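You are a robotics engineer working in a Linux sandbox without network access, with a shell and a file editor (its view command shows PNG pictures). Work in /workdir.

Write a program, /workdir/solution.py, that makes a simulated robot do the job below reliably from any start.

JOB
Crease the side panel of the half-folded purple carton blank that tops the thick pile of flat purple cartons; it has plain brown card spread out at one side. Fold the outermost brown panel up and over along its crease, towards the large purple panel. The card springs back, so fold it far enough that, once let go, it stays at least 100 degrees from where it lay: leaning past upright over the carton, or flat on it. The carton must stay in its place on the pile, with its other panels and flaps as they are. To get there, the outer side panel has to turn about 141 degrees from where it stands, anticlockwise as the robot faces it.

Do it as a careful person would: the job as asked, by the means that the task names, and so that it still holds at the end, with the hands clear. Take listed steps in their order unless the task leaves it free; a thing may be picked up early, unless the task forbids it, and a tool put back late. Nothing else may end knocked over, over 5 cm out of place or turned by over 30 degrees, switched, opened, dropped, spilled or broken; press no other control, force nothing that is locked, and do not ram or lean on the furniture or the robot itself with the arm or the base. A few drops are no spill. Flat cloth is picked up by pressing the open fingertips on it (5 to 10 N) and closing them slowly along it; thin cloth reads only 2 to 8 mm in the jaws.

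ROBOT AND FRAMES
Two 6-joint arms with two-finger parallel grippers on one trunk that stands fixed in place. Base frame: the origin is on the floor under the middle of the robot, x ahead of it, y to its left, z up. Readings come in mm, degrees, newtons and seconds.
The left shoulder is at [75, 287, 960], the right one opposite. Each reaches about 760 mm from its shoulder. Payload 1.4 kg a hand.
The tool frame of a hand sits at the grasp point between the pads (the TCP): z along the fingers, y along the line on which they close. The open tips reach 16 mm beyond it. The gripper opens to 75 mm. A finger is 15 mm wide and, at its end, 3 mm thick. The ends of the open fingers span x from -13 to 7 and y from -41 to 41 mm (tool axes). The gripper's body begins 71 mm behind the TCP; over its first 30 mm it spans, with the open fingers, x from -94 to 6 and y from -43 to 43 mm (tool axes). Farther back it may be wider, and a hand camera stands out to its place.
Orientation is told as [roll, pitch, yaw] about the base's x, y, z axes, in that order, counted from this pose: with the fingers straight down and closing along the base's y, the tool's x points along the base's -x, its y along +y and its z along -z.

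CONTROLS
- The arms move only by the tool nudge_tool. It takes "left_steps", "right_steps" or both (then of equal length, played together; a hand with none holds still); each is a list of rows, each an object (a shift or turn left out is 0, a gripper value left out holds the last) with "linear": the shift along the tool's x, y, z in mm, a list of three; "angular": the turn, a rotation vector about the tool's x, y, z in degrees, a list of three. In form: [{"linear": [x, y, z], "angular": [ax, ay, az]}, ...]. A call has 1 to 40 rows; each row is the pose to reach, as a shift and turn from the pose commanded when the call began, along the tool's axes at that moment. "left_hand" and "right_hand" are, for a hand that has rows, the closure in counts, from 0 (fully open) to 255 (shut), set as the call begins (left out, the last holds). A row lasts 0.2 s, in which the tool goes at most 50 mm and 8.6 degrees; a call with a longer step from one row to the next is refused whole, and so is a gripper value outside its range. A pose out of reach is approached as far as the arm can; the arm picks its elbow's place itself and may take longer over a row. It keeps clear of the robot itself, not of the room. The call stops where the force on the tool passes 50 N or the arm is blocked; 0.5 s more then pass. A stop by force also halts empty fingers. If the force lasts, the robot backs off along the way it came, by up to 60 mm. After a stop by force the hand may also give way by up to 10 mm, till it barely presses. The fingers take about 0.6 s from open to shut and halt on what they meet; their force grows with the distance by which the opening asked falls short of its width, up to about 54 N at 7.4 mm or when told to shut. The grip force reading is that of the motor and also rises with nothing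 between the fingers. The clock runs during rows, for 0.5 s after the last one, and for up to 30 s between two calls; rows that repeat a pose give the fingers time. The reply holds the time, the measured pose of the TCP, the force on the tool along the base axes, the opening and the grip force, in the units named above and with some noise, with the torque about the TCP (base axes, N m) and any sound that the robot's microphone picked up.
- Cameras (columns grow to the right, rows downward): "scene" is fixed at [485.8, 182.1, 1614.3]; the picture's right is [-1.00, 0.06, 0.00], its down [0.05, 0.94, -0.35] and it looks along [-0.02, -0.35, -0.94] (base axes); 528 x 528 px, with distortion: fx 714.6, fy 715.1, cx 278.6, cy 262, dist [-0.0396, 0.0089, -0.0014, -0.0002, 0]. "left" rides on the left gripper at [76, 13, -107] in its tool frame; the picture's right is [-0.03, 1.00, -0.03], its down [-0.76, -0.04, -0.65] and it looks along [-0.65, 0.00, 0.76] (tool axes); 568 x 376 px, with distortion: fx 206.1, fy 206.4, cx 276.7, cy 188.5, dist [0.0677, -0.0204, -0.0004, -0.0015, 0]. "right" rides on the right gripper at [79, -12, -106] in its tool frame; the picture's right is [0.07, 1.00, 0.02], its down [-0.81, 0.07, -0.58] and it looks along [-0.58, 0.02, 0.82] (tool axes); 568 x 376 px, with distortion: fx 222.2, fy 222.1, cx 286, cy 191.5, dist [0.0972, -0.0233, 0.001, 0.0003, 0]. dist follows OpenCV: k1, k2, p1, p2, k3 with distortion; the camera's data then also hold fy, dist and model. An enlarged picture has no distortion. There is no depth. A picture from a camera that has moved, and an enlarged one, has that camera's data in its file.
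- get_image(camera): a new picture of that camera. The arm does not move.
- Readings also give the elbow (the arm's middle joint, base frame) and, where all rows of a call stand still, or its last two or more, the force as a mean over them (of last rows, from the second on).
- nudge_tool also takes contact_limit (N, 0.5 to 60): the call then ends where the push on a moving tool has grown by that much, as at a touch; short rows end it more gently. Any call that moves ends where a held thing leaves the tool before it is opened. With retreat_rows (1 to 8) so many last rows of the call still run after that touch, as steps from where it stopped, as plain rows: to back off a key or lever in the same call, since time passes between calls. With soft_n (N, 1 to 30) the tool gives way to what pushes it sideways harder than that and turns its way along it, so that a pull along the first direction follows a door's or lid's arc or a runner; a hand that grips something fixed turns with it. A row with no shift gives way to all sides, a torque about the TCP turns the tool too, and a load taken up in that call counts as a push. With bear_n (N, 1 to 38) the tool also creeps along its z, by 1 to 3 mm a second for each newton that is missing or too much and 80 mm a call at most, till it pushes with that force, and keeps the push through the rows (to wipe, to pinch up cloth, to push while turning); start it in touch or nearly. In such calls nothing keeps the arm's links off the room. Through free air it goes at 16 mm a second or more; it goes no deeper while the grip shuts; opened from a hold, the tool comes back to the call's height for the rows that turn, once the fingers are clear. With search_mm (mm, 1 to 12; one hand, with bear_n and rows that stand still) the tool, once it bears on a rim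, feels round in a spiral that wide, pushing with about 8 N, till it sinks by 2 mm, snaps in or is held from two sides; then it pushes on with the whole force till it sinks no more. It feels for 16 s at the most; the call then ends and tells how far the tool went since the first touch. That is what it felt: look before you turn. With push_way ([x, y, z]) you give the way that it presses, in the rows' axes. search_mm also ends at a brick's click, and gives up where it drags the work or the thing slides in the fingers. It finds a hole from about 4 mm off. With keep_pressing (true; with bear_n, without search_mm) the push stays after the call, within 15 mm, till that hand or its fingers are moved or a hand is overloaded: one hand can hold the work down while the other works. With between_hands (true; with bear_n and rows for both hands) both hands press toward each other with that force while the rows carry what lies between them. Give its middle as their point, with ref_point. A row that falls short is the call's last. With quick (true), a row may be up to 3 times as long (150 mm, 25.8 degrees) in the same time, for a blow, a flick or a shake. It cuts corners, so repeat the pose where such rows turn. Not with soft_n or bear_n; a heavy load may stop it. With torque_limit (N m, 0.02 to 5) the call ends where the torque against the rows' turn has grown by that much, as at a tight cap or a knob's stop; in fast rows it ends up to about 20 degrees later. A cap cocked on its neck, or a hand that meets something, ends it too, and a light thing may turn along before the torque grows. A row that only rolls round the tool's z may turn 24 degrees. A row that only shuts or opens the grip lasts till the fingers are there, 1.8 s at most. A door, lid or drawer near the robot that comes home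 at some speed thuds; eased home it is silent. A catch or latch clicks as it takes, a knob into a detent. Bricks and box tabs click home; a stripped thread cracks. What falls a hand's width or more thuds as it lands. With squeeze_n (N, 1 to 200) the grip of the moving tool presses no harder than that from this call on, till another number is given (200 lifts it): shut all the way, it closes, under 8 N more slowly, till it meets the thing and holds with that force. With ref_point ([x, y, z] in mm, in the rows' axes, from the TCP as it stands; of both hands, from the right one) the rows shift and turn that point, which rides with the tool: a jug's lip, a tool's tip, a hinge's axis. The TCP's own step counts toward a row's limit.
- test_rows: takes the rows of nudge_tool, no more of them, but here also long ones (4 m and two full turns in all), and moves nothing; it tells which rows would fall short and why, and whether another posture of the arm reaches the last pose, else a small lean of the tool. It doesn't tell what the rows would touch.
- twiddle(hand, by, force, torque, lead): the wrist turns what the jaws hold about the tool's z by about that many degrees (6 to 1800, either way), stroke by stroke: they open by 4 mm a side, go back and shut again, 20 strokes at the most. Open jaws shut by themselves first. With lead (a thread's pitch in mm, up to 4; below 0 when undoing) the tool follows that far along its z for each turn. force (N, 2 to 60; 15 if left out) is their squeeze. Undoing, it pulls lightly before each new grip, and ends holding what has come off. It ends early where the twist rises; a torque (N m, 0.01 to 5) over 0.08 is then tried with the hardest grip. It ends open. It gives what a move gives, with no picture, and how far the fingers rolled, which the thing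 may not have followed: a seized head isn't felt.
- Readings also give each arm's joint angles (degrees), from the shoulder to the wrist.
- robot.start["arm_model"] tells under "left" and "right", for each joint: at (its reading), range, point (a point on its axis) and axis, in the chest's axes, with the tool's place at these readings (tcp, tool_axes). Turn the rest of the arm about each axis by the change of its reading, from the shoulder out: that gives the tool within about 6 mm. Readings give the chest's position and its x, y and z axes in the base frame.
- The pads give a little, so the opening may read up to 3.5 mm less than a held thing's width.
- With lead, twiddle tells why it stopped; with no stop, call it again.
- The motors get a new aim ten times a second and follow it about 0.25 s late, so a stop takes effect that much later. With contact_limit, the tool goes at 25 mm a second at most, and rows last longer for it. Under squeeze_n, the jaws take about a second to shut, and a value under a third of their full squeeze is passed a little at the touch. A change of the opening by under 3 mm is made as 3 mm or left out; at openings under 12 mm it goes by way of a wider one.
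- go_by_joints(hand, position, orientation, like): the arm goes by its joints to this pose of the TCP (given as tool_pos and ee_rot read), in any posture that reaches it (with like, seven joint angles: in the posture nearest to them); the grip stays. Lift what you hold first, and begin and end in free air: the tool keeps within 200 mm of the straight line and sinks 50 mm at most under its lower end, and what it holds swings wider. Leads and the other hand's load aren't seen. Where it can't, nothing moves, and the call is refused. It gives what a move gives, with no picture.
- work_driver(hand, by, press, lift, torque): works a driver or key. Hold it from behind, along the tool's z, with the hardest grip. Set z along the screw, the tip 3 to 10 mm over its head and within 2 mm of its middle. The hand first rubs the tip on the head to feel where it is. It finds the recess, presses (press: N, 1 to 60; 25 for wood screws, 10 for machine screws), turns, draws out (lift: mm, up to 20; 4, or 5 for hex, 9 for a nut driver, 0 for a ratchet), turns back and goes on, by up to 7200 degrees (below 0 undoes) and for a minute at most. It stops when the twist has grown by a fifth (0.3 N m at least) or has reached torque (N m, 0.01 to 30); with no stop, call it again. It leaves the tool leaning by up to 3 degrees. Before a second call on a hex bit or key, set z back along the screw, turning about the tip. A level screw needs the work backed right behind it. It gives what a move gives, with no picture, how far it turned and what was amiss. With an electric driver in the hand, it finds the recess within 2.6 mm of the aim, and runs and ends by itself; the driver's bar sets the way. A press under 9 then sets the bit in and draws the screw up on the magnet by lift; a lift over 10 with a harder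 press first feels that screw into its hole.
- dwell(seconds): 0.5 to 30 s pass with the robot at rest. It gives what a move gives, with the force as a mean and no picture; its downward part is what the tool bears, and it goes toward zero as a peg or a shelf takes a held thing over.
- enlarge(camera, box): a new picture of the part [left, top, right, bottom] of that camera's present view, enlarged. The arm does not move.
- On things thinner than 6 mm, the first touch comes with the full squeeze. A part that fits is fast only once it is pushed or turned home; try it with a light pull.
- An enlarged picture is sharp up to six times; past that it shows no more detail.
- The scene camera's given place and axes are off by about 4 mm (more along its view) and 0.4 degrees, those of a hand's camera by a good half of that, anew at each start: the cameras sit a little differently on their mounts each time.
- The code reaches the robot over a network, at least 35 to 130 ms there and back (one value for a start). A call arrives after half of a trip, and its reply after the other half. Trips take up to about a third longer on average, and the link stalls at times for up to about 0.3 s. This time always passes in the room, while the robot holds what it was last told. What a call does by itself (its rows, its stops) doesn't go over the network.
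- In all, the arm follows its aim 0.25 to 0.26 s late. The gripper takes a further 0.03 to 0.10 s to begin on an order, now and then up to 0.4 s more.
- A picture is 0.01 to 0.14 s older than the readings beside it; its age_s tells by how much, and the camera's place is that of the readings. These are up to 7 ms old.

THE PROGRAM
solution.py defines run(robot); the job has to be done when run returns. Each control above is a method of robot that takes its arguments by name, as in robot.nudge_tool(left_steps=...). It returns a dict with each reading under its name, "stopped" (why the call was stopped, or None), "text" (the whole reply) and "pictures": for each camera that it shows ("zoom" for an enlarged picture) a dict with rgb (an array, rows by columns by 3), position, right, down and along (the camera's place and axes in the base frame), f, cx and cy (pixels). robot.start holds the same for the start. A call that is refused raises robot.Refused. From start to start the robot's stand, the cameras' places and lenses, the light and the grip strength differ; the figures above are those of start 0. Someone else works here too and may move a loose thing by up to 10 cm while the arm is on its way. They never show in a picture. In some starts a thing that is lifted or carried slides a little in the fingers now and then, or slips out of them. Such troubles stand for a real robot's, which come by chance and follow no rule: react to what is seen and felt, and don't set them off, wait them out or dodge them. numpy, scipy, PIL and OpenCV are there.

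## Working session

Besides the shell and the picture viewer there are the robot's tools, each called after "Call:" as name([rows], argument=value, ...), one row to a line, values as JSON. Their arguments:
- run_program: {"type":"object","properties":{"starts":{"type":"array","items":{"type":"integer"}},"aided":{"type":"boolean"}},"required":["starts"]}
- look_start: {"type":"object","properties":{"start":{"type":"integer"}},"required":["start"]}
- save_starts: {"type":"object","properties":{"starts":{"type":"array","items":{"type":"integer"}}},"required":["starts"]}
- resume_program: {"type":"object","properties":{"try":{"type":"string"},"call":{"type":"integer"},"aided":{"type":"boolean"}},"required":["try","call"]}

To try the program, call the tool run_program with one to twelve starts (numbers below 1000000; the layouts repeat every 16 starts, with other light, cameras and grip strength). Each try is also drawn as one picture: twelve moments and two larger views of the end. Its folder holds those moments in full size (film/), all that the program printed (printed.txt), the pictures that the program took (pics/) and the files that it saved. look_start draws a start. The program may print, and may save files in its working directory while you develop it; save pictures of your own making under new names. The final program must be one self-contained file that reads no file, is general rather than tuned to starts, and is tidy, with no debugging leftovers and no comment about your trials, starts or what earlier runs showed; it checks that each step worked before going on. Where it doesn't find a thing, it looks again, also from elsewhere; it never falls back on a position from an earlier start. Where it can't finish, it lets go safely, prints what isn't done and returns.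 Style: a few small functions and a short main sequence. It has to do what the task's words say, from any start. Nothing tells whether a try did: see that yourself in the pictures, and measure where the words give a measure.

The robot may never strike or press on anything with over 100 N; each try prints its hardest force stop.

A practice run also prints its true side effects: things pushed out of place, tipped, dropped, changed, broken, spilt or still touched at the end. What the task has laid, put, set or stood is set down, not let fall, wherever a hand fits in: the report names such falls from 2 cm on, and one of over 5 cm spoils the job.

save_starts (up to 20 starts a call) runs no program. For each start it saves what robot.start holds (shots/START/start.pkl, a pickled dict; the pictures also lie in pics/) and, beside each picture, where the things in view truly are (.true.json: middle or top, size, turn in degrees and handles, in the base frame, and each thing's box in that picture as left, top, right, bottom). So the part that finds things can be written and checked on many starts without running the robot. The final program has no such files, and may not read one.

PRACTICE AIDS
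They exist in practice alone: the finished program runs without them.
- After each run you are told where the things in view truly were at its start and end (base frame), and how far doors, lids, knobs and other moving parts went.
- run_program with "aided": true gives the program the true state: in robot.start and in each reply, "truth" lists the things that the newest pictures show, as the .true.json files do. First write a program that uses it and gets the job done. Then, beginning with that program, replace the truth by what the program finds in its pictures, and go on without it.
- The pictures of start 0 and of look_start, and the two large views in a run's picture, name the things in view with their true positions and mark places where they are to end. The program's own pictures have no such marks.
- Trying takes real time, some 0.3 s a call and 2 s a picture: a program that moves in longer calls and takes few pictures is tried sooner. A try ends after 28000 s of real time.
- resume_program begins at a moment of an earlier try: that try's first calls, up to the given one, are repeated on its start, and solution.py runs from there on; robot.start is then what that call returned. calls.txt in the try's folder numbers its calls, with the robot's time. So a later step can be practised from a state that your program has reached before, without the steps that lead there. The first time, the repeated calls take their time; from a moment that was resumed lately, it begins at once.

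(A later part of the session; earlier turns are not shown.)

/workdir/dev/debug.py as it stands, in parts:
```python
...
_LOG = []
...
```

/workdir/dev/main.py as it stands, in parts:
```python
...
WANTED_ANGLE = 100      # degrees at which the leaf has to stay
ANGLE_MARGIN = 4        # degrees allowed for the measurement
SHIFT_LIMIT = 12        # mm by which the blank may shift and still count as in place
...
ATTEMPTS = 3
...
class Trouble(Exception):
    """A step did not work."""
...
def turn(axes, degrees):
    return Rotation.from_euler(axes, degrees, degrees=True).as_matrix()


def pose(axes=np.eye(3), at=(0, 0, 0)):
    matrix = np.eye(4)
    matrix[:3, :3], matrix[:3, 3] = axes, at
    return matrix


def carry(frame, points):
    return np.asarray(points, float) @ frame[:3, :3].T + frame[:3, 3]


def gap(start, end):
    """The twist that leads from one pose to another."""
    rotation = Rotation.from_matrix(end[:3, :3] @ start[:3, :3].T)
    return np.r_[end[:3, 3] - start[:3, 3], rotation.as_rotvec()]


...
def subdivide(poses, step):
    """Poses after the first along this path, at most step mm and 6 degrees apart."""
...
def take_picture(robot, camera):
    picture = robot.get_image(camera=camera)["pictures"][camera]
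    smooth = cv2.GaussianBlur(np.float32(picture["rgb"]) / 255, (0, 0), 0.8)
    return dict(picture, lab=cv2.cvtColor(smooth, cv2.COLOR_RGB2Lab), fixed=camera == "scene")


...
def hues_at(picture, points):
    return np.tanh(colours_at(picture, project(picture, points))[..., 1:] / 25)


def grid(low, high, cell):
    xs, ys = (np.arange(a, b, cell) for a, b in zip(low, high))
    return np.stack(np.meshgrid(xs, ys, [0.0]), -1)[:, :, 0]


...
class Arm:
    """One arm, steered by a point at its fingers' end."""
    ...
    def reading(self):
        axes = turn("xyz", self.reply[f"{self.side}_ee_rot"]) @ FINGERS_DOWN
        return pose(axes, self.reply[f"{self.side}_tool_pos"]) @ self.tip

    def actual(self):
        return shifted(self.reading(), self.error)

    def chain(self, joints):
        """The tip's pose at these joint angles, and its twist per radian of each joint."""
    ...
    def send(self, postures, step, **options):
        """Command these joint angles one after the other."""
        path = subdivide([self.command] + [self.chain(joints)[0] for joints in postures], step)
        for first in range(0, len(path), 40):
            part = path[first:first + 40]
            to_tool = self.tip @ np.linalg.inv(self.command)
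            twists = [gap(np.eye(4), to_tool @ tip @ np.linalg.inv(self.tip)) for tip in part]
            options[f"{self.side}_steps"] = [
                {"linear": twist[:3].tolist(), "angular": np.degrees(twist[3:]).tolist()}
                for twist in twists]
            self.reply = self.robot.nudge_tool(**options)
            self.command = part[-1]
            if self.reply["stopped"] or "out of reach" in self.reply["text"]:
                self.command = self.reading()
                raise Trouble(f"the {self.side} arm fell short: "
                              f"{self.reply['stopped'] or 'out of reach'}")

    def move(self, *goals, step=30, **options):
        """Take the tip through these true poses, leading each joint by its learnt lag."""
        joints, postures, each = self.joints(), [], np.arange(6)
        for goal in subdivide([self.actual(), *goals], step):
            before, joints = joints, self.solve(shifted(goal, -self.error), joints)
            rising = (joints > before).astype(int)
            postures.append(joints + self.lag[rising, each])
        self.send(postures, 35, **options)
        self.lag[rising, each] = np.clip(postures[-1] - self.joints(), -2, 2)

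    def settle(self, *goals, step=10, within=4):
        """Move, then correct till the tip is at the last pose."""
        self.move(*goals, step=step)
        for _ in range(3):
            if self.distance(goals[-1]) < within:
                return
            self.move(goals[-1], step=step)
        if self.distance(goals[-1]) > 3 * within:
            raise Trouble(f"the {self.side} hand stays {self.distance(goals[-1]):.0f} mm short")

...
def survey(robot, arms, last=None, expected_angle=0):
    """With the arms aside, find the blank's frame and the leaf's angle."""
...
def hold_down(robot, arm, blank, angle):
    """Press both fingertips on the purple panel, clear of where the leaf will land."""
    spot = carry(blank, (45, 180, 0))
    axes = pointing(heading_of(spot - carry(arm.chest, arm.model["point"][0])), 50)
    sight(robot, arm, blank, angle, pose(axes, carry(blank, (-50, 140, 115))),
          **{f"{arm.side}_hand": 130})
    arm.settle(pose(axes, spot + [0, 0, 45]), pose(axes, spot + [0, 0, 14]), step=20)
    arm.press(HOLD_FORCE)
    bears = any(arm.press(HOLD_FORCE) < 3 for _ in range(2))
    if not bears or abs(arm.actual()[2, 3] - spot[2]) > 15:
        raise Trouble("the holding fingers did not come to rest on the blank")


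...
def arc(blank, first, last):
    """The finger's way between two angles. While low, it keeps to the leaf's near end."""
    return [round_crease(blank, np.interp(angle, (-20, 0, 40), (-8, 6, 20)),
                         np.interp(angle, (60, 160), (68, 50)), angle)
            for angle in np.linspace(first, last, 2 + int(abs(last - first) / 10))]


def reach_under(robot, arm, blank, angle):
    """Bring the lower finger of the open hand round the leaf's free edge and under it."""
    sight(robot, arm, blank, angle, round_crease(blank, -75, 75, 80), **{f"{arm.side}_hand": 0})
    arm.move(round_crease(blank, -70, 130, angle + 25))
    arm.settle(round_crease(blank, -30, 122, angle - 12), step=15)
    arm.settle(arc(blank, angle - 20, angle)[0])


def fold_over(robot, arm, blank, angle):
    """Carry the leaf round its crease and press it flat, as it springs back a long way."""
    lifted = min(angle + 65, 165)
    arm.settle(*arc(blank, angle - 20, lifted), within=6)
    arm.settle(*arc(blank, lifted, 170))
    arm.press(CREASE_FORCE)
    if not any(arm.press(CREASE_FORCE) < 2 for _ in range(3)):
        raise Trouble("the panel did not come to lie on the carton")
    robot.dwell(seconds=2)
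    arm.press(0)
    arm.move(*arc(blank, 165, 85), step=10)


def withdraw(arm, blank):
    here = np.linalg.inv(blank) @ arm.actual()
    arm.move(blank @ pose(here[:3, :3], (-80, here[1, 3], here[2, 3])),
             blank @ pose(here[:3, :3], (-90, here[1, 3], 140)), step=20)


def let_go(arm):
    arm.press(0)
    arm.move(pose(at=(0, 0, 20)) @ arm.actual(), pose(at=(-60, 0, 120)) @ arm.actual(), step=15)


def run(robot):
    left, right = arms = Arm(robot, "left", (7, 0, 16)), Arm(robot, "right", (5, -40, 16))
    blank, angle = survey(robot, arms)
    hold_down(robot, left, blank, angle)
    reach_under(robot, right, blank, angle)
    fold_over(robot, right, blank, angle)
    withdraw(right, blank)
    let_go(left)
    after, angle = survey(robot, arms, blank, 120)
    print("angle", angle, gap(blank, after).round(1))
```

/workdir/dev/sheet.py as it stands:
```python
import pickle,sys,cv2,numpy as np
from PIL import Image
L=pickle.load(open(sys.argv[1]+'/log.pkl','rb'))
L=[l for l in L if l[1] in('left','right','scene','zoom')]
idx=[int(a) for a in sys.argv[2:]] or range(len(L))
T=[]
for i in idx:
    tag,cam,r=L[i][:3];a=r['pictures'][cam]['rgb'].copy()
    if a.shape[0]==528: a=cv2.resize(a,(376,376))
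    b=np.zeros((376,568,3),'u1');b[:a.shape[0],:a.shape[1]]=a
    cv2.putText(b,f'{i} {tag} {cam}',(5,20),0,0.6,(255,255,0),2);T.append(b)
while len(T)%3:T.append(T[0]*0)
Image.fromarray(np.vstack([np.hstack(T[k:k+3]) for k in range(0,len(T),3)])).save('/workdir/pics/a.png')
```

View /workdir/runs/007_start0/film.png

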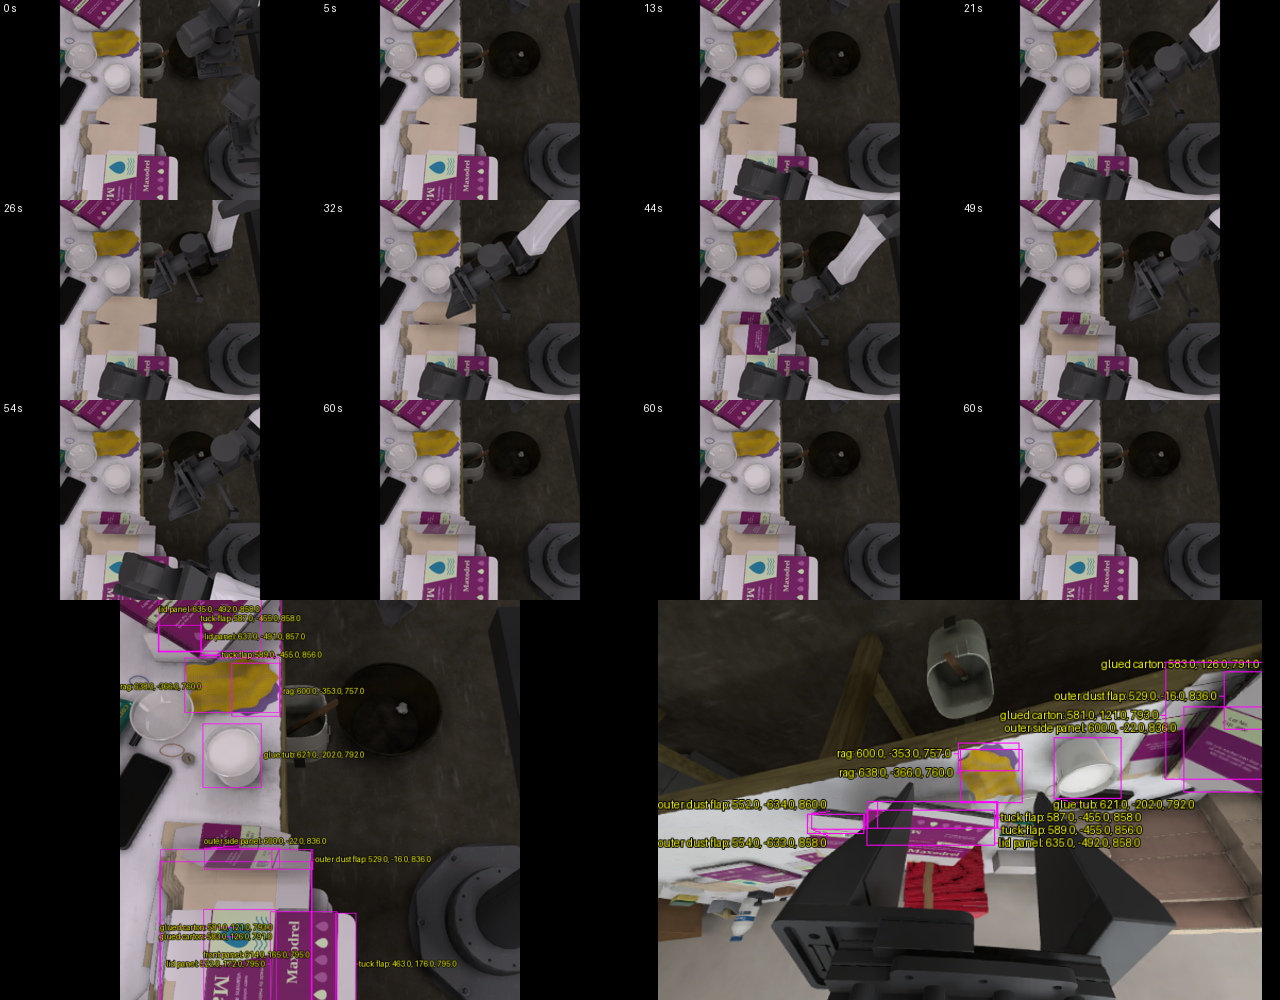

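```bash
cd /workdir && python3 - <<'E'
s=open('dev/main.py').read()
i=s.index("def run(robot):")
s=s[:i]+'''def crease(robot, left, right, blank, angle):
    """One go at the fold. Whatever happens, each hand leaves the card the way it came."""
    try:
        hold_down(robot, left, blank, angle)
        try:
            reach_under(robot, right, blank, angle)
            fold_over(robot, right, blank, angle)
        finally:
            withdraw(right, blank)
    except (Trouble, robot.Refused) as trouble:
        print(f"Fold broken off: {trouble}.")
    let_go(left)


def run(robot):
    arms = Arm(robot, "left", (7, 0, 16)), Arm(robot, "right", (5, -40, 16))
    try:
        blank, angle = survey(robot, arms)
        first_angle = angle
        for _ in range(ATTEMPTS):
            crease(robot, *arms, blank, angle)
            before = blank
            blank, angle = survey(robot, arms, before, 120)
            shift = np.linalg.norm(gap(before, blank)[:2])
            if shift > SHIFT_LIMIT:
                print(f"The carton has not kept its place: it lies {shift:.0f} mm off.")
            if angle - first_angle >= WANTED_ANGLE + ANGLE_MARGIN:
                print(f"Folded: the panel stays {angle - first_angle} degrees from where it lay.")
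                return
        print(f"Not done: the panel stays only {angle - first_angle} degrees from where it lay.")
    except (Trouble, robot.Refused) as trouble:
        print(f"Not done, or not confirmed: {trouble}.")
'''
s=s.replace("pose(axes, spot + [0, 0, 14]), step=20)","pose(axes, spot + [0, 0, 14]), step=20, within=6)")
open('dev/main.py','w').write(s)
E
cat > dev/extra.py <<'E'

_settle = Arm.settle
def _s(self, *g, **k):
    _settle(self, *g, **k)
    if self.side == "right":
        for c in ("right", "left", "scene"):
            take_picture(self.robot, c)
            _LOG[-1][2]["actual"] = self.actual(); _LOG[-1][2]["reading"] = self.reading()
Arm.settle = _s
E
cat dev/main.py dev/debug.py dev/extra.py > solution.py
```

```text
(no output)
```

Call:
run_program(starts=[3,14])

```text
start 3: the program ran to its end; ended at 63 s after 42 calls; force stops 0; side effects: none; picture: runs/008_start3/film.png
truly, at the start (base frame, mm): outer side panel middle [603.0, -71.0, 789.0], turned to -0.5 degrees (shut 0.0, open 180.0); tuck flap middle [488.0, 206.0, 790.0], turned to -0.0 degrees (shut 0.0, open 90.0); lid panel middle [547.0, 198.0, 790.0], turned to 0.4 degrees (shut 0.0, open -90.0); outer dust flap middle [532.0, -62.0, 789.0], turned to -0.0 degrees (shut 0.0, open 90.0); carton blank middle [626.0, 91.0, 790.0], turned -98.0 degrees; glue tab middle [622.0, 62.0, 790.0], turned to -0.0 degrees (shut 0.0, open 90.0); glued carton middle [603.0, 143.0, 788.0], turned -98.0 degrees; glue tub middle [596.0, -219.0, 786.0], turned -58.0 degrees; front panel middle [639.0, 185.0, 790.0], turned to 180.0 degrees (shut 180.0, open 0.0); glued carton middle [604.0, 148.0, 786.0], turned -98.0 degrees; glued carton middle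 [606.0, 144.0, 783.0], turned -97.0 degrees; glued carton middle [608.0, 153.0, 781.0], turned -99.0 degrees; glued carton middle [611.0, 145.0, 778.0], turned -97.0 degrees; glued carton middle [609.0, 156.0, 776.0], turned -98.0 degrees; glued carton middle [602.0, 164.0, 755.0], turned -126.0 degrees; glued carton middle [603.0, 173.0, 752.0], turned -130.0 degrees
truly, at the end (base frame, mm): outer side panel middle [614.0, -1.0, 831.0], turned to 121.6 degrees (shut 0.0, open 180.0); tuck flap middle [514.0, -517.0, 852.0], turned to 0.0 degrees (shut 0.0, open 90.0); tuck flap middle [487.0, 204.0, 790.0], turned to 0.0 degrees (shut 0.0, open 90.0); lid panel middle [571.0, -494.0, 851.0], turned to 0.2 degrees (shut 0.0, open -90.0); lid panel middle [570.0, -497.0, 853.0], turned to 0.5 degrees (shut 0.0, open -90.0); lid panel middle [546.0, 197.0, 790.0], turned to 0.1 degrees (shut 0.0, open -90.0); rag middle [592.0, -326.0, 752.0], its own corners [[543.0, -303.0, 752.0], [556.0, -382.0, 752.0], [647.0, -352.0, 752.0], [628.0, -287.0, 752.0]], 100% lying open; glue tub middle [596.0, -219.0, 786.0], turned -58.0 degrees; front panel middle [658.0, -464.0, 851.0], turned to 180.0 degrees (shut 180.0, open 90.0); front panel middle [658.0, -466.0, 853.0], turned to 180.0 degrees (shut 180.0, open 90.0); rag middle [628.0, -341.0, 755.0], its own corners [[585.0, -293.0, 753.0], [559.0, -379.0, 753.0], [711.0, -389.0, 752.0], [700.0, -286.0, 766.0]], 100% lying open; glued carton middle [641.0, -517.0, 847.0], turned -71.0 degrees; glued carton middle [642.0, -514.0, 842.0], turned -71.0 degrees; glued carton middle [645.0, -518.0, 849.0], turned -71.0 degrees; glued carton middle [644.0, -513.0, 837.0], turned -71.0 degrees; glued carton middle [647.0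, -516.0, 845.0], turned -70.0 degrees
truly, parts that move: outer side panel turns from 0 (shut) to 180 (open) degrees: -0.5 at the start, -1.7 to 180.1 on the way, 121.6 at the end; tuck flap turns from 0 (shut) to 90 (open) degrees: -0 at the start, -0 to -0 on the way, 0 at the end; lid panel turns from 0 (shut) to -90 (open) degrees: 0.4 at the start, 0.1 to 0.4 on the way, 0.1 at the end; outer dust flap turns from 0 (shut) to 90 (open) degrees: -0 at the start, -0.1 to -0 on the way, -0.1 at the end; glue tab turns from 0 (shut) to 90 (open) degrees: -0 at the start, -0.2 to -0 on the way, -0.2 at the end; front panel turns from 180 (shut) to 0 (open) degrees: 180 at the start, 180 to 180 on the way, 180 at the end; tuck flap turns from 0 (shut) to 90 (open) degrees: -0 at the start, -0 to -0 on the way, -0 at the end; tuck flap turns from 0 (shut) to 90 (open) degrees: 0 at the start, 0 to 0 on the way, 0 at the end
Folded: the panel stays 120 degrees from where it lay.

start 14: the program ran to its end; ended at 69 s after 47 calls; force stops 0; side effects: none; picture: runs/008_start14/film.png
truly, at the start (base frame, mm): outer side panel middle [652.0, 34.0, 799.0], turned to -0.5 degrees (shut 0.0, open 180.0); tuck flap middle [499.0, 292.0, 800.0], turned to -0.0 degrees (shut 0.0, open 90.0); lid panel middle [559.0, 293.0, 800.0], turned to 0.4 degrees (shut 0.0, open -90.0); outer dust flap middle [580.0, 34.0, 799.0], turned to -0.0 degrees (shut 0.0, open 90.0); tuck flap middle [636.0, -435.0, 863.0], turned to 0.0 degrees (shut 0.0, open 90.0); glue tab middle [652.0, 169.0, 800.0], turned to -0.0 degrees (shut 0.0, open 90.0); carton blank middle [652.0, 198.0, 800.0], turned -90.0 degrees; glued carton middle [622.0, 246.0, 798.0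], turned -90.0 degrees; glued carton middle [623.0, 252.0, 796.0], turned -91.0 degrees; lid panel middle [695.0, -426.0, 863.0], turned to 0.5 degrees (shut 0.0, open -90.0); front panel middle [652.0, 292.0, 801.0], turned to 180.0 degrees (shut 180.0, open 0.0); lid panel middle [696.0, -424.0, 862.0], turned to 0.2 degrees (shut 0.0, open -90.0); glued carton middle [625.0, 248.0, 793.0], turned -89.0 degrees; glued carton middle [626.0, 257.0, 791.0], turned -91.0 degrees; glued carton middle [630.0, 250.0, 789.0], turned -89.0 degrees; glued carton middle [627.0, 260.0, 786.0], turned -91.0 degrees
truly, at the end (base frame, mm): outer side panel middle [654.0, 105.0, 841.0], turned to 121.6 degrees (shut 0.0, open 180.0); tuck flap middle [501.0, 291.0, 800.0], turned to 0.0 degrees (shut 0.0, open 90.0); lid panel middle [560.0, 292.0, 800.0], turned to 0.1 degrees (shut 0.0, open -90.0); tuck flap middle [636.0, -435.0, 863.0], turned to 0.0 degrees (shut 0.0, open 90.0); tuck flap middle [637.0, -433.0, 861.0], turned to 0.0 degrees (shut 0.0, open 90.0); front panel middle [653.0, 292.0, 801.0], turned to 180.0 degrees (shut 180.0, open 0.0); lid panel middle [695.0, -426.0, 863.0], turned to 0.5 degrees (shut 0.0, open -90.0); lid panel middle [696.0, -424.0, 862.0], turned to 0.2 degrees (shut 0.0, open -90.0); glued carton middle [623.0, 245.0, 798.0], turned -90.0 degrees; glued carton middle [623.0, 251.0, 796.0], turned -91.0 degrees; glued carton middle [626.0, 256.0, 791.0], turned -91.0 degrees; glued carton middle [625.0, 247.0, 794.0], turned -89.0 degrees; outer dust flap middle [582.0, 105.0, 842.0], turned to -0.1 degrees (shut 0.0, open 90.0); glued carton middle [630.0, 249.0, 789.0], turned -89.0 degrees; glued carton middle [631.0, 263.0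, 782.0], turned -91.0 degrees; glued carton middle [635.0, 252.0, 784.0], turned -88.0 degrees
truly, parts that move: outer side panel turns from 0 (shut) to 180 (open) degrees: -0.5 at the start, -1.1 to 180.1 on the way, 121.6 at the end; tuck flap turns from 0 (shut) to 90 (open) degrees: -0 at the start, -0 to -0 on the way, -0 at the end; lid panel turns from 0 (shut) to -90 (open) degrees: 0.4 at the start, 0.4 to 0.4 on the way, 0.4 at the end; outer dust flap turns from 0 (shut) to 90 (open) degrees: -0 at the start, -0.1 to -0 on the way, -0.1 at the end; tuck flap turns from 0 (shut) to 90 (open) degrees: 0 at the start, 0 to 0 on the way, 0 at the end; glue tab turns from 0 (shut) to 90 (open) degrees: -0 at the start, -0.2 to -0 on the way, -0.2 at the end; lid panel turns from 0 (shut) to -90 (open) degrees: 0.5 at the start, 0.5 to 0.5 on the way, 0.5 at the end; front panel turns from 180 (shut) to 0 (open) degrees: 180 at the start, 180 to 180 on the way, 180 at the end
Folded: the panel stays 120 degrees from where it lay.
```

```bash
cd /workdir && python3 dev/sheet.py runs/008_start14 3 4 5 6 7 8 9 10 11 12 13 14; cut -c1-200 runs/008_start14/out.txt | grep -v take_pic
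```

```text
move left t=2.2 miss [-0.3  1.4 -0.6] [0.2 0.4 0.4] q [-15.  -7.   0. 108.  54.  93.   5.] F [-0.9, -0.8, 0.6] [] (0.0s)
move right t=4.1 miss [ 1.1  0.5 -0.6] [0.3 0.3 0.2] q [ -7.  -6.   0. 107.  55.  95.  12.] F [5.7, -1.8, 4.1] [] (0.0s)
match_edges agree 1.00 [604.5  81.6 803.5] (0.0s)
leaf_angle 1 0.91 (0.3s)
move left t=8.3 miss [-0.7  3.2  1.9] [-0.1  0.5 -0. ] q [10. 24.  0. 91. 25. 94.  4.] F [-6.0, 1.9, -0.7] [] (0.0s)
match_edges agree 0.96 [603.8  87.9 773.6] (0.0s)
sight left error [-8.4  0.4 19.8] [-2.2 -5.  -1.3] (0.9s)
move left t=12.2 miss [ 6.  -3.1 12.4] [-0.2 -2.1 -0.1] q [ 5. 58.  0. 58. 27. 93.  1.] F [5.4, -0.4, 2.0] [] (0.1s)
move left t=13.1 miss [-3.9 -0.4 -7.8] [-0.   0.6 -0. ] q [ 4. 60.  0. 59. 28. 93.  1.] F [-5.9, -0.5, 2.3] [] (0.0s)
move left t=13.9 miss [-5.1  1.8 -3. ] [0.2 1.2 0. ] q [ 4. 60.  0. 57. 29. 93.  0.] F [5.5, -0.4, -1.2] [] (0.0s)
move left t=14.9 miss [ 1.3 -1.1 -1. ] [ 0.1 -0.3 -0.1] q [ 5. 60.  0. 57. 28. 93.  0.] F [-5.3, 1.0, 1.8] [] (0.0s)
press left 6 sank 7.3 at [642.7 261.5 809.2] F [-5.4, 0.4, 4.8] (0.0s)
press left 6 sank 0.1 at [642.6 261.5 809.1] F [-7.3, 0.0, 4.9] (0.0s)
move right t=22.3 miss [-1.6 -3.1  2.4] [-0.3  0.2 -0. ] q [ 40.  35.   0. 107. -32. 104.  61.] F [-5.6, -5.2, 1.4] [] (0.1s)
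match_edges agree 1.00 [607.2  90.8 817.1] (0.0s)
sight right error [ 0.1 -5.6 -8.9] [-3.3  2.4  0.1] (0.9s)
move right t=24.8 miss [-0.4  2.7 -1.1] [ 0.4 -0.5 -0.3] q [ 30.  32.   0. 125. -54.  96.  59.] F [2.8, 2.0, -0.6] [] (0.0s)
move right t=26.6 miss [-1.3  0.4 -7.7] [-0.4  1.2  0.2] q [ 26.  51.   0. 114. -61.  92.  58.] F [-4.5, -1.0, 3.3] [] (0.0s)
move right t=27.5 miss [ 3.2 -1.   0.3] [-0.3 -0.4 -0.4] q [ 26.  51.   0. 114. -62.  93.  58.] F [3.6, 2.6, -2.1] [] (0.0s)
move right t=29.8 miss [-1.9 -3.6 -0.2] [-0.2 -0.1 -0.3] q [ 31.  55.   0. 102. -54.  98.  59.] F [-4.8, -3.9, 2.5] [] (0.0s)
move right t=30.6 miss [-0.4  0.7  2.3] [-0.1  0.   0.1] q [ 31.  55.   0. 101. -53.  97.  59.] F [-3.1, -3.1, 1.9] [] (0.0s)
move right t=35.5 miss [0.2 2.7 5.7] [ 0.6 -0.5  0.3] q [ 33.  50.   0.  86. -32.  97.  60.] F [-6.6, -4.7, 0.0] [] (0.1s)
move right t=36.4 miss [ -1.1  -3.  -10.7] [-0.5  1.2 -0.1] q [ 32.  51.   0.  86. -31.  97.  60.] F [1.1, 1.0, 1.7] [] (0.0s)
move right t=37.6 miss [1.7 1.4 6.7] [ 0.3 -0.8  0.1] q [ 33.  50.   0.  86. -32.  97.  60.] F [-0.8, -0.6, -1.9] [] (0.0s)
move right t=38.6 miss [-0.3 -2.4 -1.7] [ 0.   0.2 -0.1] q [ 32.  50.   0.  87. -32.  97.  60.] F [-0.8, -0.4, 3.3] [] (0.0s)
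move right t=43.1 miss [ 2.6 -0.8  6.2] [ 0.4 -0.7 -0.3] q [ 38.  65.   0.  66. -25.  98.  61.] F [-4.3, -5.0, 2.0] [] (0.1s)
move right t=43.9 miss [0.5 1.3 1.4] [ 0.3 -0.4  0.1] q [ 38.  66.   0.  66. -25.  98.  62.] F [-4.6, -3.9, 0.0] [] (0.0s)
press right 2.5 sank 6.2 at [623.  130.1 807.5] F [1.4, 0.2, 1.6] (0.0s)
press right 2.5 sank 0.4 at [623.  129.7 807.1] F [-1.5, -1.1, 3.2] (0.0s)
press right 0 sank -2.2 at [623.6 130.4 809.3] F [0.1, -0.6, -0.6] (0.0s)
move right t=54.4 miss [-2.2  3.8 -0.4] [-0.1  0.6  0.6] q [ 34.  52.   0.  80. -27.  97.  60.] F [5.8, 4.8, -2.7] [] (0.0s)
move right t=56.9 miss [0.6 0.5 7. ] [ 0.4 -0.5  0.3] q [ 42.  27.   0. 104. -25. 104.  62.] F [0.9, -0.3, -3.6] [] (0.0s)
press left 0 sank -1.6 at [644.4 260.8 810.7] F [-2.5, 0.1, -1.6] (0.0s)
move left t=62.0 miss [ 5.2 -3.5 -0.9] [-0.4 -0.8 -0.4] q [ 5. 39.  0. 69. 38. 92.  1.] F [6.0, 0.6, -0.1] [] (0.1s)
move left t=64.7 miss [-1.   0.1  2.3] [ 0.2 -0.2  0.3] q [-12.  -2.   0. 106.  55.  97.   7.] F [2.4, 0.6, 0.6] [] (0.0s)
move right t=69.0 miss [-0.4 -1.4 -3.6] [ 0.3  1.3 -0.1] q [ -8.  -7.   0. 106.  55.  92.  12.] F [0.0, 1.6, -0.7] [] (0.1s)
match_edges agree 1.00 [607.   80.9 803. ] (0.0s)
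leaf_angle 121 0.86 (0.3s)
```

View /workdir/pics/a.png

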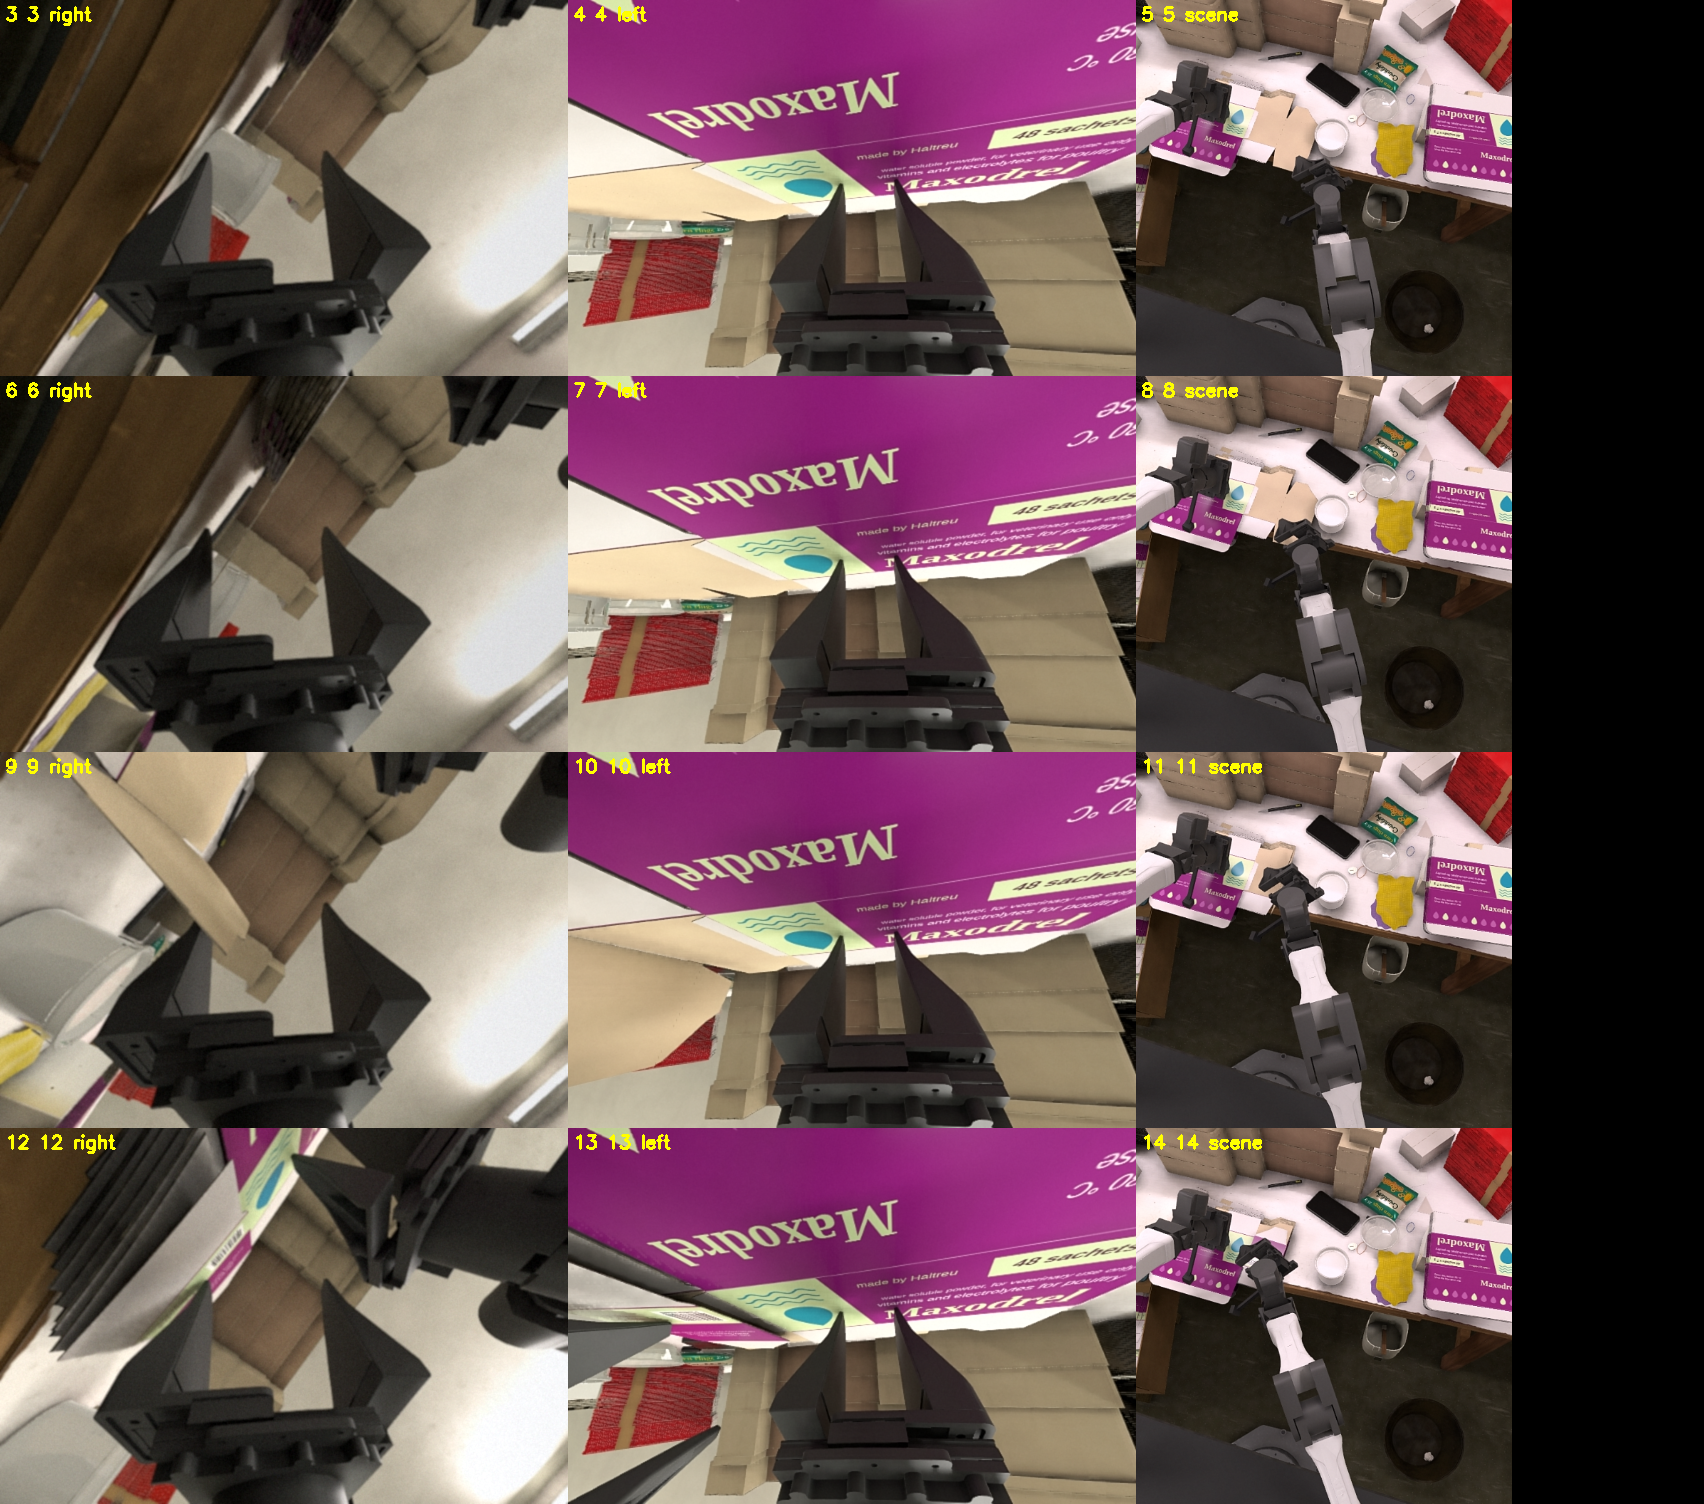

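```bash
cd /workdir && python3 - <<'E'
s=open('dev/main.py').read()
s=s.replace("self.send(postures, 35, **options)","self.send(postures, 1.2 * step, **options)")
s=s.replace('''        """Command these joint angles one after the other."""
        path = subdivide([self.command] + [self.chain(joints)[0] for joints in postures], step)
''','''        """Command these joint angles one after the other, slowing down at the end."""
        path = subdivide([self.command] + [self.chain(joints)[0] for joints in postures], step)
        path[-1:] = subdivide([self.command, *path][-2:], step / 3)
''')
s=s.replace("self.move(goals[-1], step=step)","self.move(goals[-1], step=4)")
s=s.replace('''def fold_over(robot, arm, blank, angle):
    """Carry the leaf round its crease and press it flat, as it springs back a long way."""
    lifted = min(angle + 65, 165)
    arm.settle(*arc(blank, angle - 20, lifted), within=6)
    arm.settle(*arc(blank, lifted, 170))
''','''def leaf_is_up(robot, arm, blank, angle):
    """Whether this hand's camera shows brown card where the leaf is at this angle."""
    picture = take_picture(robot, arm.side)
    back = arm.reading() @ np.linalg.inv(arm.actual()) @ blank
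    leaf = back @ pose(turn("x", 180 - angle))
    patch = grid((50, 20), (125, 55), 5)
    on_back, on_leaf = (np.nanmedian(hues_at(picture, carry(panel, patch)) @ (-1, 1))
                        for panel in (back, leaf))
    print("up", on_back, on_leaf, np.isfinite(hues_at(picture, carry(leaf, patch))).mean())
    return on_leaf > 0.4 * on_back


def fold_over(robot, arm, holder, blank, angle):
    """Carry the leaf round its crease and press it flat, as it springs back a long way."""
    lifted = max(angle, 70)
    arm.move(*arc(blank, angle - 20, lifted), step=10)
    if not leaf_is_up(robot, holder, blank, lifted):
        raise Trouble("the panel did not come up with the finger")
    arm.settle(*arc(blank, lifted, 170))
''')
s=s.replace("fold_over(robot, right, blank, angle)","fold_over(robot, right, left, blank, angle)")
open('dev/main.py','w').write(s)
E
cat dev/main.py dev/debug.py > solution.py
```

```text
(no output)
```

Call:
run_program(starts=[2,6,8,15])

```text
start 2: the program ran to its end; ended at 74 s after 29 calls; force stops 0; side effects: none; picture: runs/009_start2/film.png
truly, at the start (base frame, mm): outer side panel middle [686.0, 52.0, 798.0], turned to -0.5 degrees (shut 0.0, open 180.0); tuck flap middle [525.0, 305.0, 798.0], turned to -0.0 degrees (shut 0.0, open 90.0); lid panel middle [585.0, 307.0, 799.0], turned to 0.4 degrees (shut 0.0, open -90.0); outer dust flap middle [615.0, 49.0, 798.0], turned to -0.0 degrees (shut 0.0, open 90.0); glue tab middle [682.0, 187.0, 799.0], turned to -0.0 degrees (shut 0.0, open 90.0); carton blank middle [681.0, 216.0, 798.0], turned -88.0 degrees; glued carton middle [649.0, 263.0, 797.0], turned -88.0 degrees
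truly, at the end (base frame, mm): outer side panel middle [684.0, 123.0, 839.0], turned to 121.6 degrees (shut 0.0, open 180.0); tuck flap middle [525.0, 305.0, 798.0], turned to 0.0 degrees (shut 0.0, open 90.0); lid panel middle [584.0, 307.0, 799.0], turned to 0.1 degrees (shut 0.0, open -90.0); tuck flap middle [724.0, -300.0, 861.0], turned to 0.0 degrees (shut 0.0, open 90.0); front panel middle [677.0, 310.0, 799.0], turned to 180.0 degrees (shut 180.0, open 0.0); tuck flap middle [725.0, -299.0, 860.0], turned to 0.0 degrees (shut 0.0, open 90.0); outer dust flap middle [612.0, 121.0, 840.0], turned to -0.0 degrees (shut 0.0, open 90.0); glued carton middle [649.0, 263.0, 797.0], turned -88.0 degrees; glued carton middle [649.0, 269.0, 794.0], turned -88.0 degrees; glued carton middle [652.0, 274.0, 789.0], turned -89.0 degrees; glued carton middle [652.0, 265.0, 792.0], turned -87.0 degrees; glued carton middle [653.0, 277.0, 785.0], turned -88.0 degrees; glued carton middle [657.0, 267.0, 787.0], turned -87.0 degrees; carton blank middle [680.0, 216.0, 798.0], turned -88.0 degrees; glued carton middle [662.0, 270.0, 782.0], turned -86.0 degrees; glued carton middle [661.0, 283.0, 773.0], turned -89.0 degrees
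truly, parts that move: outer side panel turns from 0 (shut) to 180 (open) degrees: -0.5 at the start, -0.9 to 180.1 on the way, 121.6 at the end; tuck flap turns from 0 (shut) to 90 (open) degrees: -0 at the start, -0 to -0 on the way, 0 at the end; lid panel turns from 0 (shut) to -90 (open) degrees: 0.4 at the start, 0.1 to 0.4 on the way, 0.1 at the end; outer dust flap turns from 0 (shut) to 90 (open) degrees: -0 at the start, -0 to -0 on the way, -0 at the end; glue tab turns from 0 (shut) to 90 (open) degrees: -0 at the start, -0.3 to -0 on the way, -0.3 at the end; front panel turns from 180 (shut) to 0 (open) degrees: 180 at the start, 180 to 180 on the way, 180 at the end; tuck flap turns from 0 (shut) to 90 (open) degrees: -0 at the start, -0 to -0 on the way, -0 at the end; tuck flap turns from 0 (shut) to 90 (open) degrees: 0 at the start, 0 to 0 on the way, 0 at the end
up 0.6245425441302359 0.5940430331975222 1.0
Folded: the panel stays 121 degrees from where it lay.

start 6: the program ran to its end; ended at 69 s after 28 calls; force stops 0; side effects: none; picture: runs/009_start6/film.png
truly, at the start (base frame, mm): outer side panel middle [635.0, -97.0, 798.0], turned to -0.5 degrees (shut 0.0, open 180.0); tuck flap middle [524.0, 181.0, 798.0], turned to -0.0 degrees (shut 0.0, open 90.0); lid panel middle [583.0, 172.0, 799.0], turned to 0.4 degrees (shut 0.0, open -90.0); outer dust flap middle [564.0, -87.0, 798.0], turned to -0.0 degrees (shut 0.0, open 90.0); carton blank middle [660.0, 65.0, 798.0], turned -99.0 degrees; glue tab middle [656.0, 36.0, 799.0], turned to -0.0 degrees (shut 0.0, open 90.0); glued carton middle [638.0, 117.0, 797.0], turned -98.0 degrees; front panel middle [674.0, 158.0, 799.0], turned to 180.0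 degrees (shut 180.0, open 0.0); glued carton middle [639.0, 122.0, 794.0], turned -99.0 degrees; glued carton middle [641.0, 118.0, 792.0], turned -98.0 degrees; glued carton middle [643.0, 127.0, 789.0], turned -99.0 degrees; glued carton middle [645.0, 129.0, 785.0], turned -99.0 degrees; glued carton middle [646.0, 119.0, 787.0], turned -98.0 degrees; glued carton middle [649.0, 133.0, 780.0], turned -99.0 degrees; glued carton middle [652.0, 121.0, 782.0], turned -97.0 degrees; glued carton middle [653.0, 135.0, 773.0], turned -100.0 degrees
truly, at the end (base frame, mm): outer side panel middle [649.0, -27.0, 839.0], turned to 121.5 degrees (shut 0.0, open 180.0); tuck flap middle [524.0, 179.0, 798.0], turned to 0.0 degrees (shut 0.0, open 90.0); tuck flap middle [594.0, -521.0, 861.0], turned to 0.0 degrees (shut 0.0, open 90.0); tuck flap middle [595.0, -520.0, 860.0], turned to 0.0 degrees (shut 0.0, open 90.0); rag middle [622.0, -356.0, 760.0], its own corners [[574.0, -332.0, 760.0], [584.0, -411.0, 760.0], [677.0, -384.0, 760.0], [659.0, -319.0, 760.0]], 100% lying open; lid panel middle [583.0, 171.0, 799.0], turned to 0.1 degrees (shut 0.0, open -90.0); rag middle [658.0, -372.0, 764.0], its own corners [[615.0, -323.0, 761.0], [588.0, -410.0, 761.0], [740.0, -420.0, 760.0], [730.0, -318.0, 777.0]], 100% lying open; lid panel middle [650.0, -542.0, 861.0], turned to 0.5 degrees (shut 0.0, open -90.0); lid panel middle [651.0, -541.0, 860.0], turned to 0.2 degrees (shut 0.0, open -90.0); outer dust flap middle [578.0, -17.0, 840.0], turned to -0.0 degrees (shut 0.0, open 90.0); glue tub middle [695.0, -193.0, 795.0], turned -130.0 degrees; front panel middle [675.0, 158.0, 799.0], turned to 180.0 degrees (shut 180.0, open 0.0); coin middle [726.0, -271.0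, 764.0], turned 56.0 degrees; coin middle [731.0, -272.0, 763.0], turned -14.0 degrees
truly, parts that move: outer side panel turns from 0 (shut) to 180 (open) degrees: -0.5 at the start, -0.8 to 180.1 on the way, 121.5 at the end; tuck flap turns from 0 (shut) to 90 (open) degrees: -0 at the start, -0 to -0 on the way, 0 at the end; lid panel turns from 0 (shut) to -90 (open) degrees: 0.4 at the start, 0.1 to 0.4 on the way, 0.1 at the end; outer dust flap turns from 0 (shut) to 90 (open) degrees: -0 at the start, -0 to -0 on the way, -0 at the end; glue tab turns from 0 (shut) to 90 (open) degrees: -0 at the start, -0.2 to -0 on the way, -0.2 at the end; front panel turns from 180 (shut) to 0 (open) degrees: 180 at the start, 180 to 180 on the way, 180 at the end; tuck flap turns from 0 (shut) to 90 (open) degrees: 0 at the start, 0 to 0 on the way, 0 at the end; tuck flap turns from 0 (shut) to 90 (open) degrees: 0 at the start, 0 to 0 on the way, 0 at the end
up 0.7048462703824043 0.6891533508896828 1.0
Folded: the panel stays 120 degrees from where it lay.

start 8: the program ran to its end; ended at 69 s after 28 calls; force stops 0; side effects: none; picture: runs/009_start8/film.png
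truly, at the start (base frame, mm): outer side panel middle [607.0, 1.0, 799.0], turned to -0.5 degrees (shut 0.0, open 180.0); tuck flap middle [463.0, 264.0, 800.0], turned to -0.0 degrees (shut 0.0, open 90.0); lid panel middle [523.0, 262.0, 800.0], turned to 0.4 degrees (shut 0.0, open -90.0); outer dust flap middle [535.0, 2.0, 799.0], turned to -0.0 degrees (shut 0.0, open 90.0); glue tab middle [611.0, 135.0, 800.0], turned to -0.0 degrees (shut 0.0, open 90.0); carton blank middle [612.0, 165.0, 800.0], turned -92.0 degrees; glued carton middle [584.0, 213.0, 798.0], turned -92.0 degrees; glued carton middle [585.0, 219.0, 796.0], turned -93.0 degrees; front panel middle [615.0, 259.0, 800.0], turned to 180.0 degrees (shut 180.0, open 0.0); glued carton middle [587.0, 215.0, 793.0], turned -91.0 degrees; glued carton middle [588.0, 224.0, 791.0], turned -93.0 degrees; glued carton middle [592.0, 217.0, 789.0], turned -91.0 degrees; glued carton middle [589.0, 227.0, 786.0], turned -92.0 degrees; glued carton middle [597.0, 219.0, 784.0], turned -90.0 degrees; glued carton middle [593.0, 231.0, 781.0], turned -93.0 degrees; glued carton middle [602.0, 223.0, 779.0], turned -90.0 degrees
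truly, at the end (base frame, mm): outer side panel middle [609.0, 72.0, 841.0], turned to 121.5 degrees (shut 0.0, open 180.0); tuck flap middle [463.0, 264.0, 800.0], turned to 0.0 degrees (shut 0.0, open 90.0); tuck flap middle [555.0, -431.0, 862.0], turned to 0.0 degrees (shut 0.0, open 90.0); tuck flap middle [556.0, -429.0, 861.0], turned to 0.0 degrees (shut 0.0, open 90.0); lid panel middle [522.0, 262.0, 800.0], turned to 0.1 degrees (shut 0.0, open -90.0); lid panel middle [614.0, -439.0, 863.0], turned to 0.5 degrees (shut 0.0, open -90.0); lid panel middle [615.0, -437.0, 861.0], turned to 0.2 degrees (shut 0.0, open -90.0); front panel middle [615.0, 259.0, 800.0], turned to 180.0 degrees (shut 180.0, open 0.0); glued carton middle [583.0, 213.0, 798.0], turned -92.0 degrees; glued carton middle [584.0, 219.0, 796.0], turned -93.0 degrees; rag middle [623.0, -258.0, 762.0], its own corners [[573.0, -240.0, 762.0], [592.0, -317.0, 762.0], [681.0, -279.0, 762.0], [656.0, -216.0, 762.0]], 100% lying open; glued carton middle [588.0, 224.0, 791.0], turned -93.0 degrees; glued carton middle [586.0, 215.0, 793.0], turned -91.0 degrees; glued carton middle [589.0, 227.0, 786.0], turned -92.0 degrees; glued carton middle [592.0, 217.0, 789.0], turned -91.0 degrees; glued carton middle [593.0, 231.0, 781.0], turned -93.0 degrees
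truly, parts that move: outer side panel turns from 0 (shut) to 180 (open) degrees: -0.5 at the start, -0.8 to 180.1 on the way, 121.5 at the end; tuck flap turns from 0 (shut) to 90 (open) degrees: -0 at the start, -0 to -0 on the way, 0 at the end; lid panel turns from 0 (shut) to -90 (open) degrees: 0.4 at the start, 0.1 to 0.4 on the way, 0.1 at the end; outer dust flap turns from 0 (shut) to 90 (open) degrees: -0 at the start, -0 to -0 on the way, -0 at the end; glue tab turns from 0 (shut) to 90 (open) degrees: -0 at the start, -0.3 to -0 on the way, -0.3 at the end; front panel turns from 180 (shut) to 0 (open) degrees: 180 at the start, 180 to 180 on the way, 180 at the end; tuck flap turns from 0 (shut) to 90 (open) degrees: -0 at the start, -0 to -0 on the way, -0 at the end; tuck flap turns from 0 (shut) to 90 (open) degrees: 0 at the start, 0 to 0 on the way, 0 at the end
up 0.38140004873275757 0.2990345358848572 1.0
Folded: the panel stays 120 degrees from where it lay.

start 15: the program ran to its end; ended at 70 s after 28 calls; force stops 0; side effects: none; picture: runs/009_start15/film.png
truly, at the start (base frame, mm): outer side panel middle [676.0, 31.0, 798.0], turned to -0.5 degrees (shut 0.0, open 180.0); tuck flap middle [515.0, 284.0, 799.0], turned to -0.0 degrees (shut 0.0, open 90.0); lid panel middle [575.0, 286.0, 799.0], turned to 0.4 degrees (shut 0.0, open -90.0); outer dust flap middle [605.0, 28.0, 798.0], turned to -0.0 degrees (shut 0.0, open 90.0); glue tab middle [672.0, 166.0, 799.0], turned to -0.0 degrees (shut 0.0, open 90.0); carton blank middle [671.0, 195.0, 798.0], turned -88.0 degrees; glued carton middle [639.0, 242.0, 797.0], turned -88.0 degrees
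truly, at the end (base frame, mm): outer side panel middle [674.0, 103.0, 839.0], turned to 121.3 degrees (shut 0.0, open 180.0); tuck flap middle [514.0, 284.0, 799.0], turned to 0.0 degrees (shut 0.0, open 90.0); lid panel middle [574.0, 286.0, 799.0], turned to 0.1 degrees (shut 0.0, open -90.0); front panel middle [666.0, 290.0, 799.0], turned to 180.0 degrees (shut 180.0, open 0.0); tuck flap middle [668.0, -496.0, 861.0], turned to 0.0 degrees (shut 0.0, open 90.0); glued carton middle [638.0, 242.0, 797.0], turned -88.0 degrees; glued carton middle [640.0, 248.0, 794.0], turned -89.0 degrees; outer dust flap middle [602.0, 100.0, 840.0], turned to -0.0 degrees (shut 0.0, open 90.0); glued carton middle [643.0, 253.0, 790.0], turned -89.0 degrees; glued carton middle [642.0, 244.0, 792.0], turned -87.0 degrees; glued carton middle [644.0, 256.0, 785.0], turned -88.0 degrees; glued carton middle [643.0, 260.0, 776.0], turned -91.0 degrees; glued carton middle [647.0, 246.0, 787.0], turned -87.0 degrees; glued carton middle [647.0, 260.0, 780.0], turned -89.0 degrees; carton blank middle [670.0, 196.0, 798.0], turned -88.0 degrees; lid panel middle [718.0, -462.0, 860.0], turned to 0.2 degrees (shut 0.0, open -90.0)
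truly, parts that move: outer side panel turns from 0 (shut) to 180 (open) degrees: -0.5 at the start, -0.8 to 180.1 on the way, 121.3 at the end; tuck flap turns from 0 (shut) to 90 (open) degrees: -0 at the start, -0 to -0 on the way, 0 at the end; lid panel turns from 0 (shut) to -90 (open) degrees: 0.4 at the start, 0.1 to 0.4 on the way, 0.1 at the end; outer dust flap turns from 0 (shut) to 90 (open) degrees: -0 at the start, -0 to -0 on the way, -0 at the end; glue tab turns from 0 (shut) to 90 (open) degrees: -0 at the start, -0.2 to -0 on the way, -0.2 at the end; front panel turns from 180 (shut) to 0 (open) degrees: 180 at the start, 180 to 180 on the way, 180 at the end; tuck flap turns from 0 (shut) to 90 (open) degrees: -0 at the start, -0 to -0 on the way, -0 at the end; lid panel turns from 0 (shut) to -90 (open) degrees: 0.4 at the start, 0.4 to 0.4 on the way, 0.4 at the end
up 0.5615821583196521 0.5531749613583088 1.0
Folded: the panel stays 120 degrees from where it lay.
```

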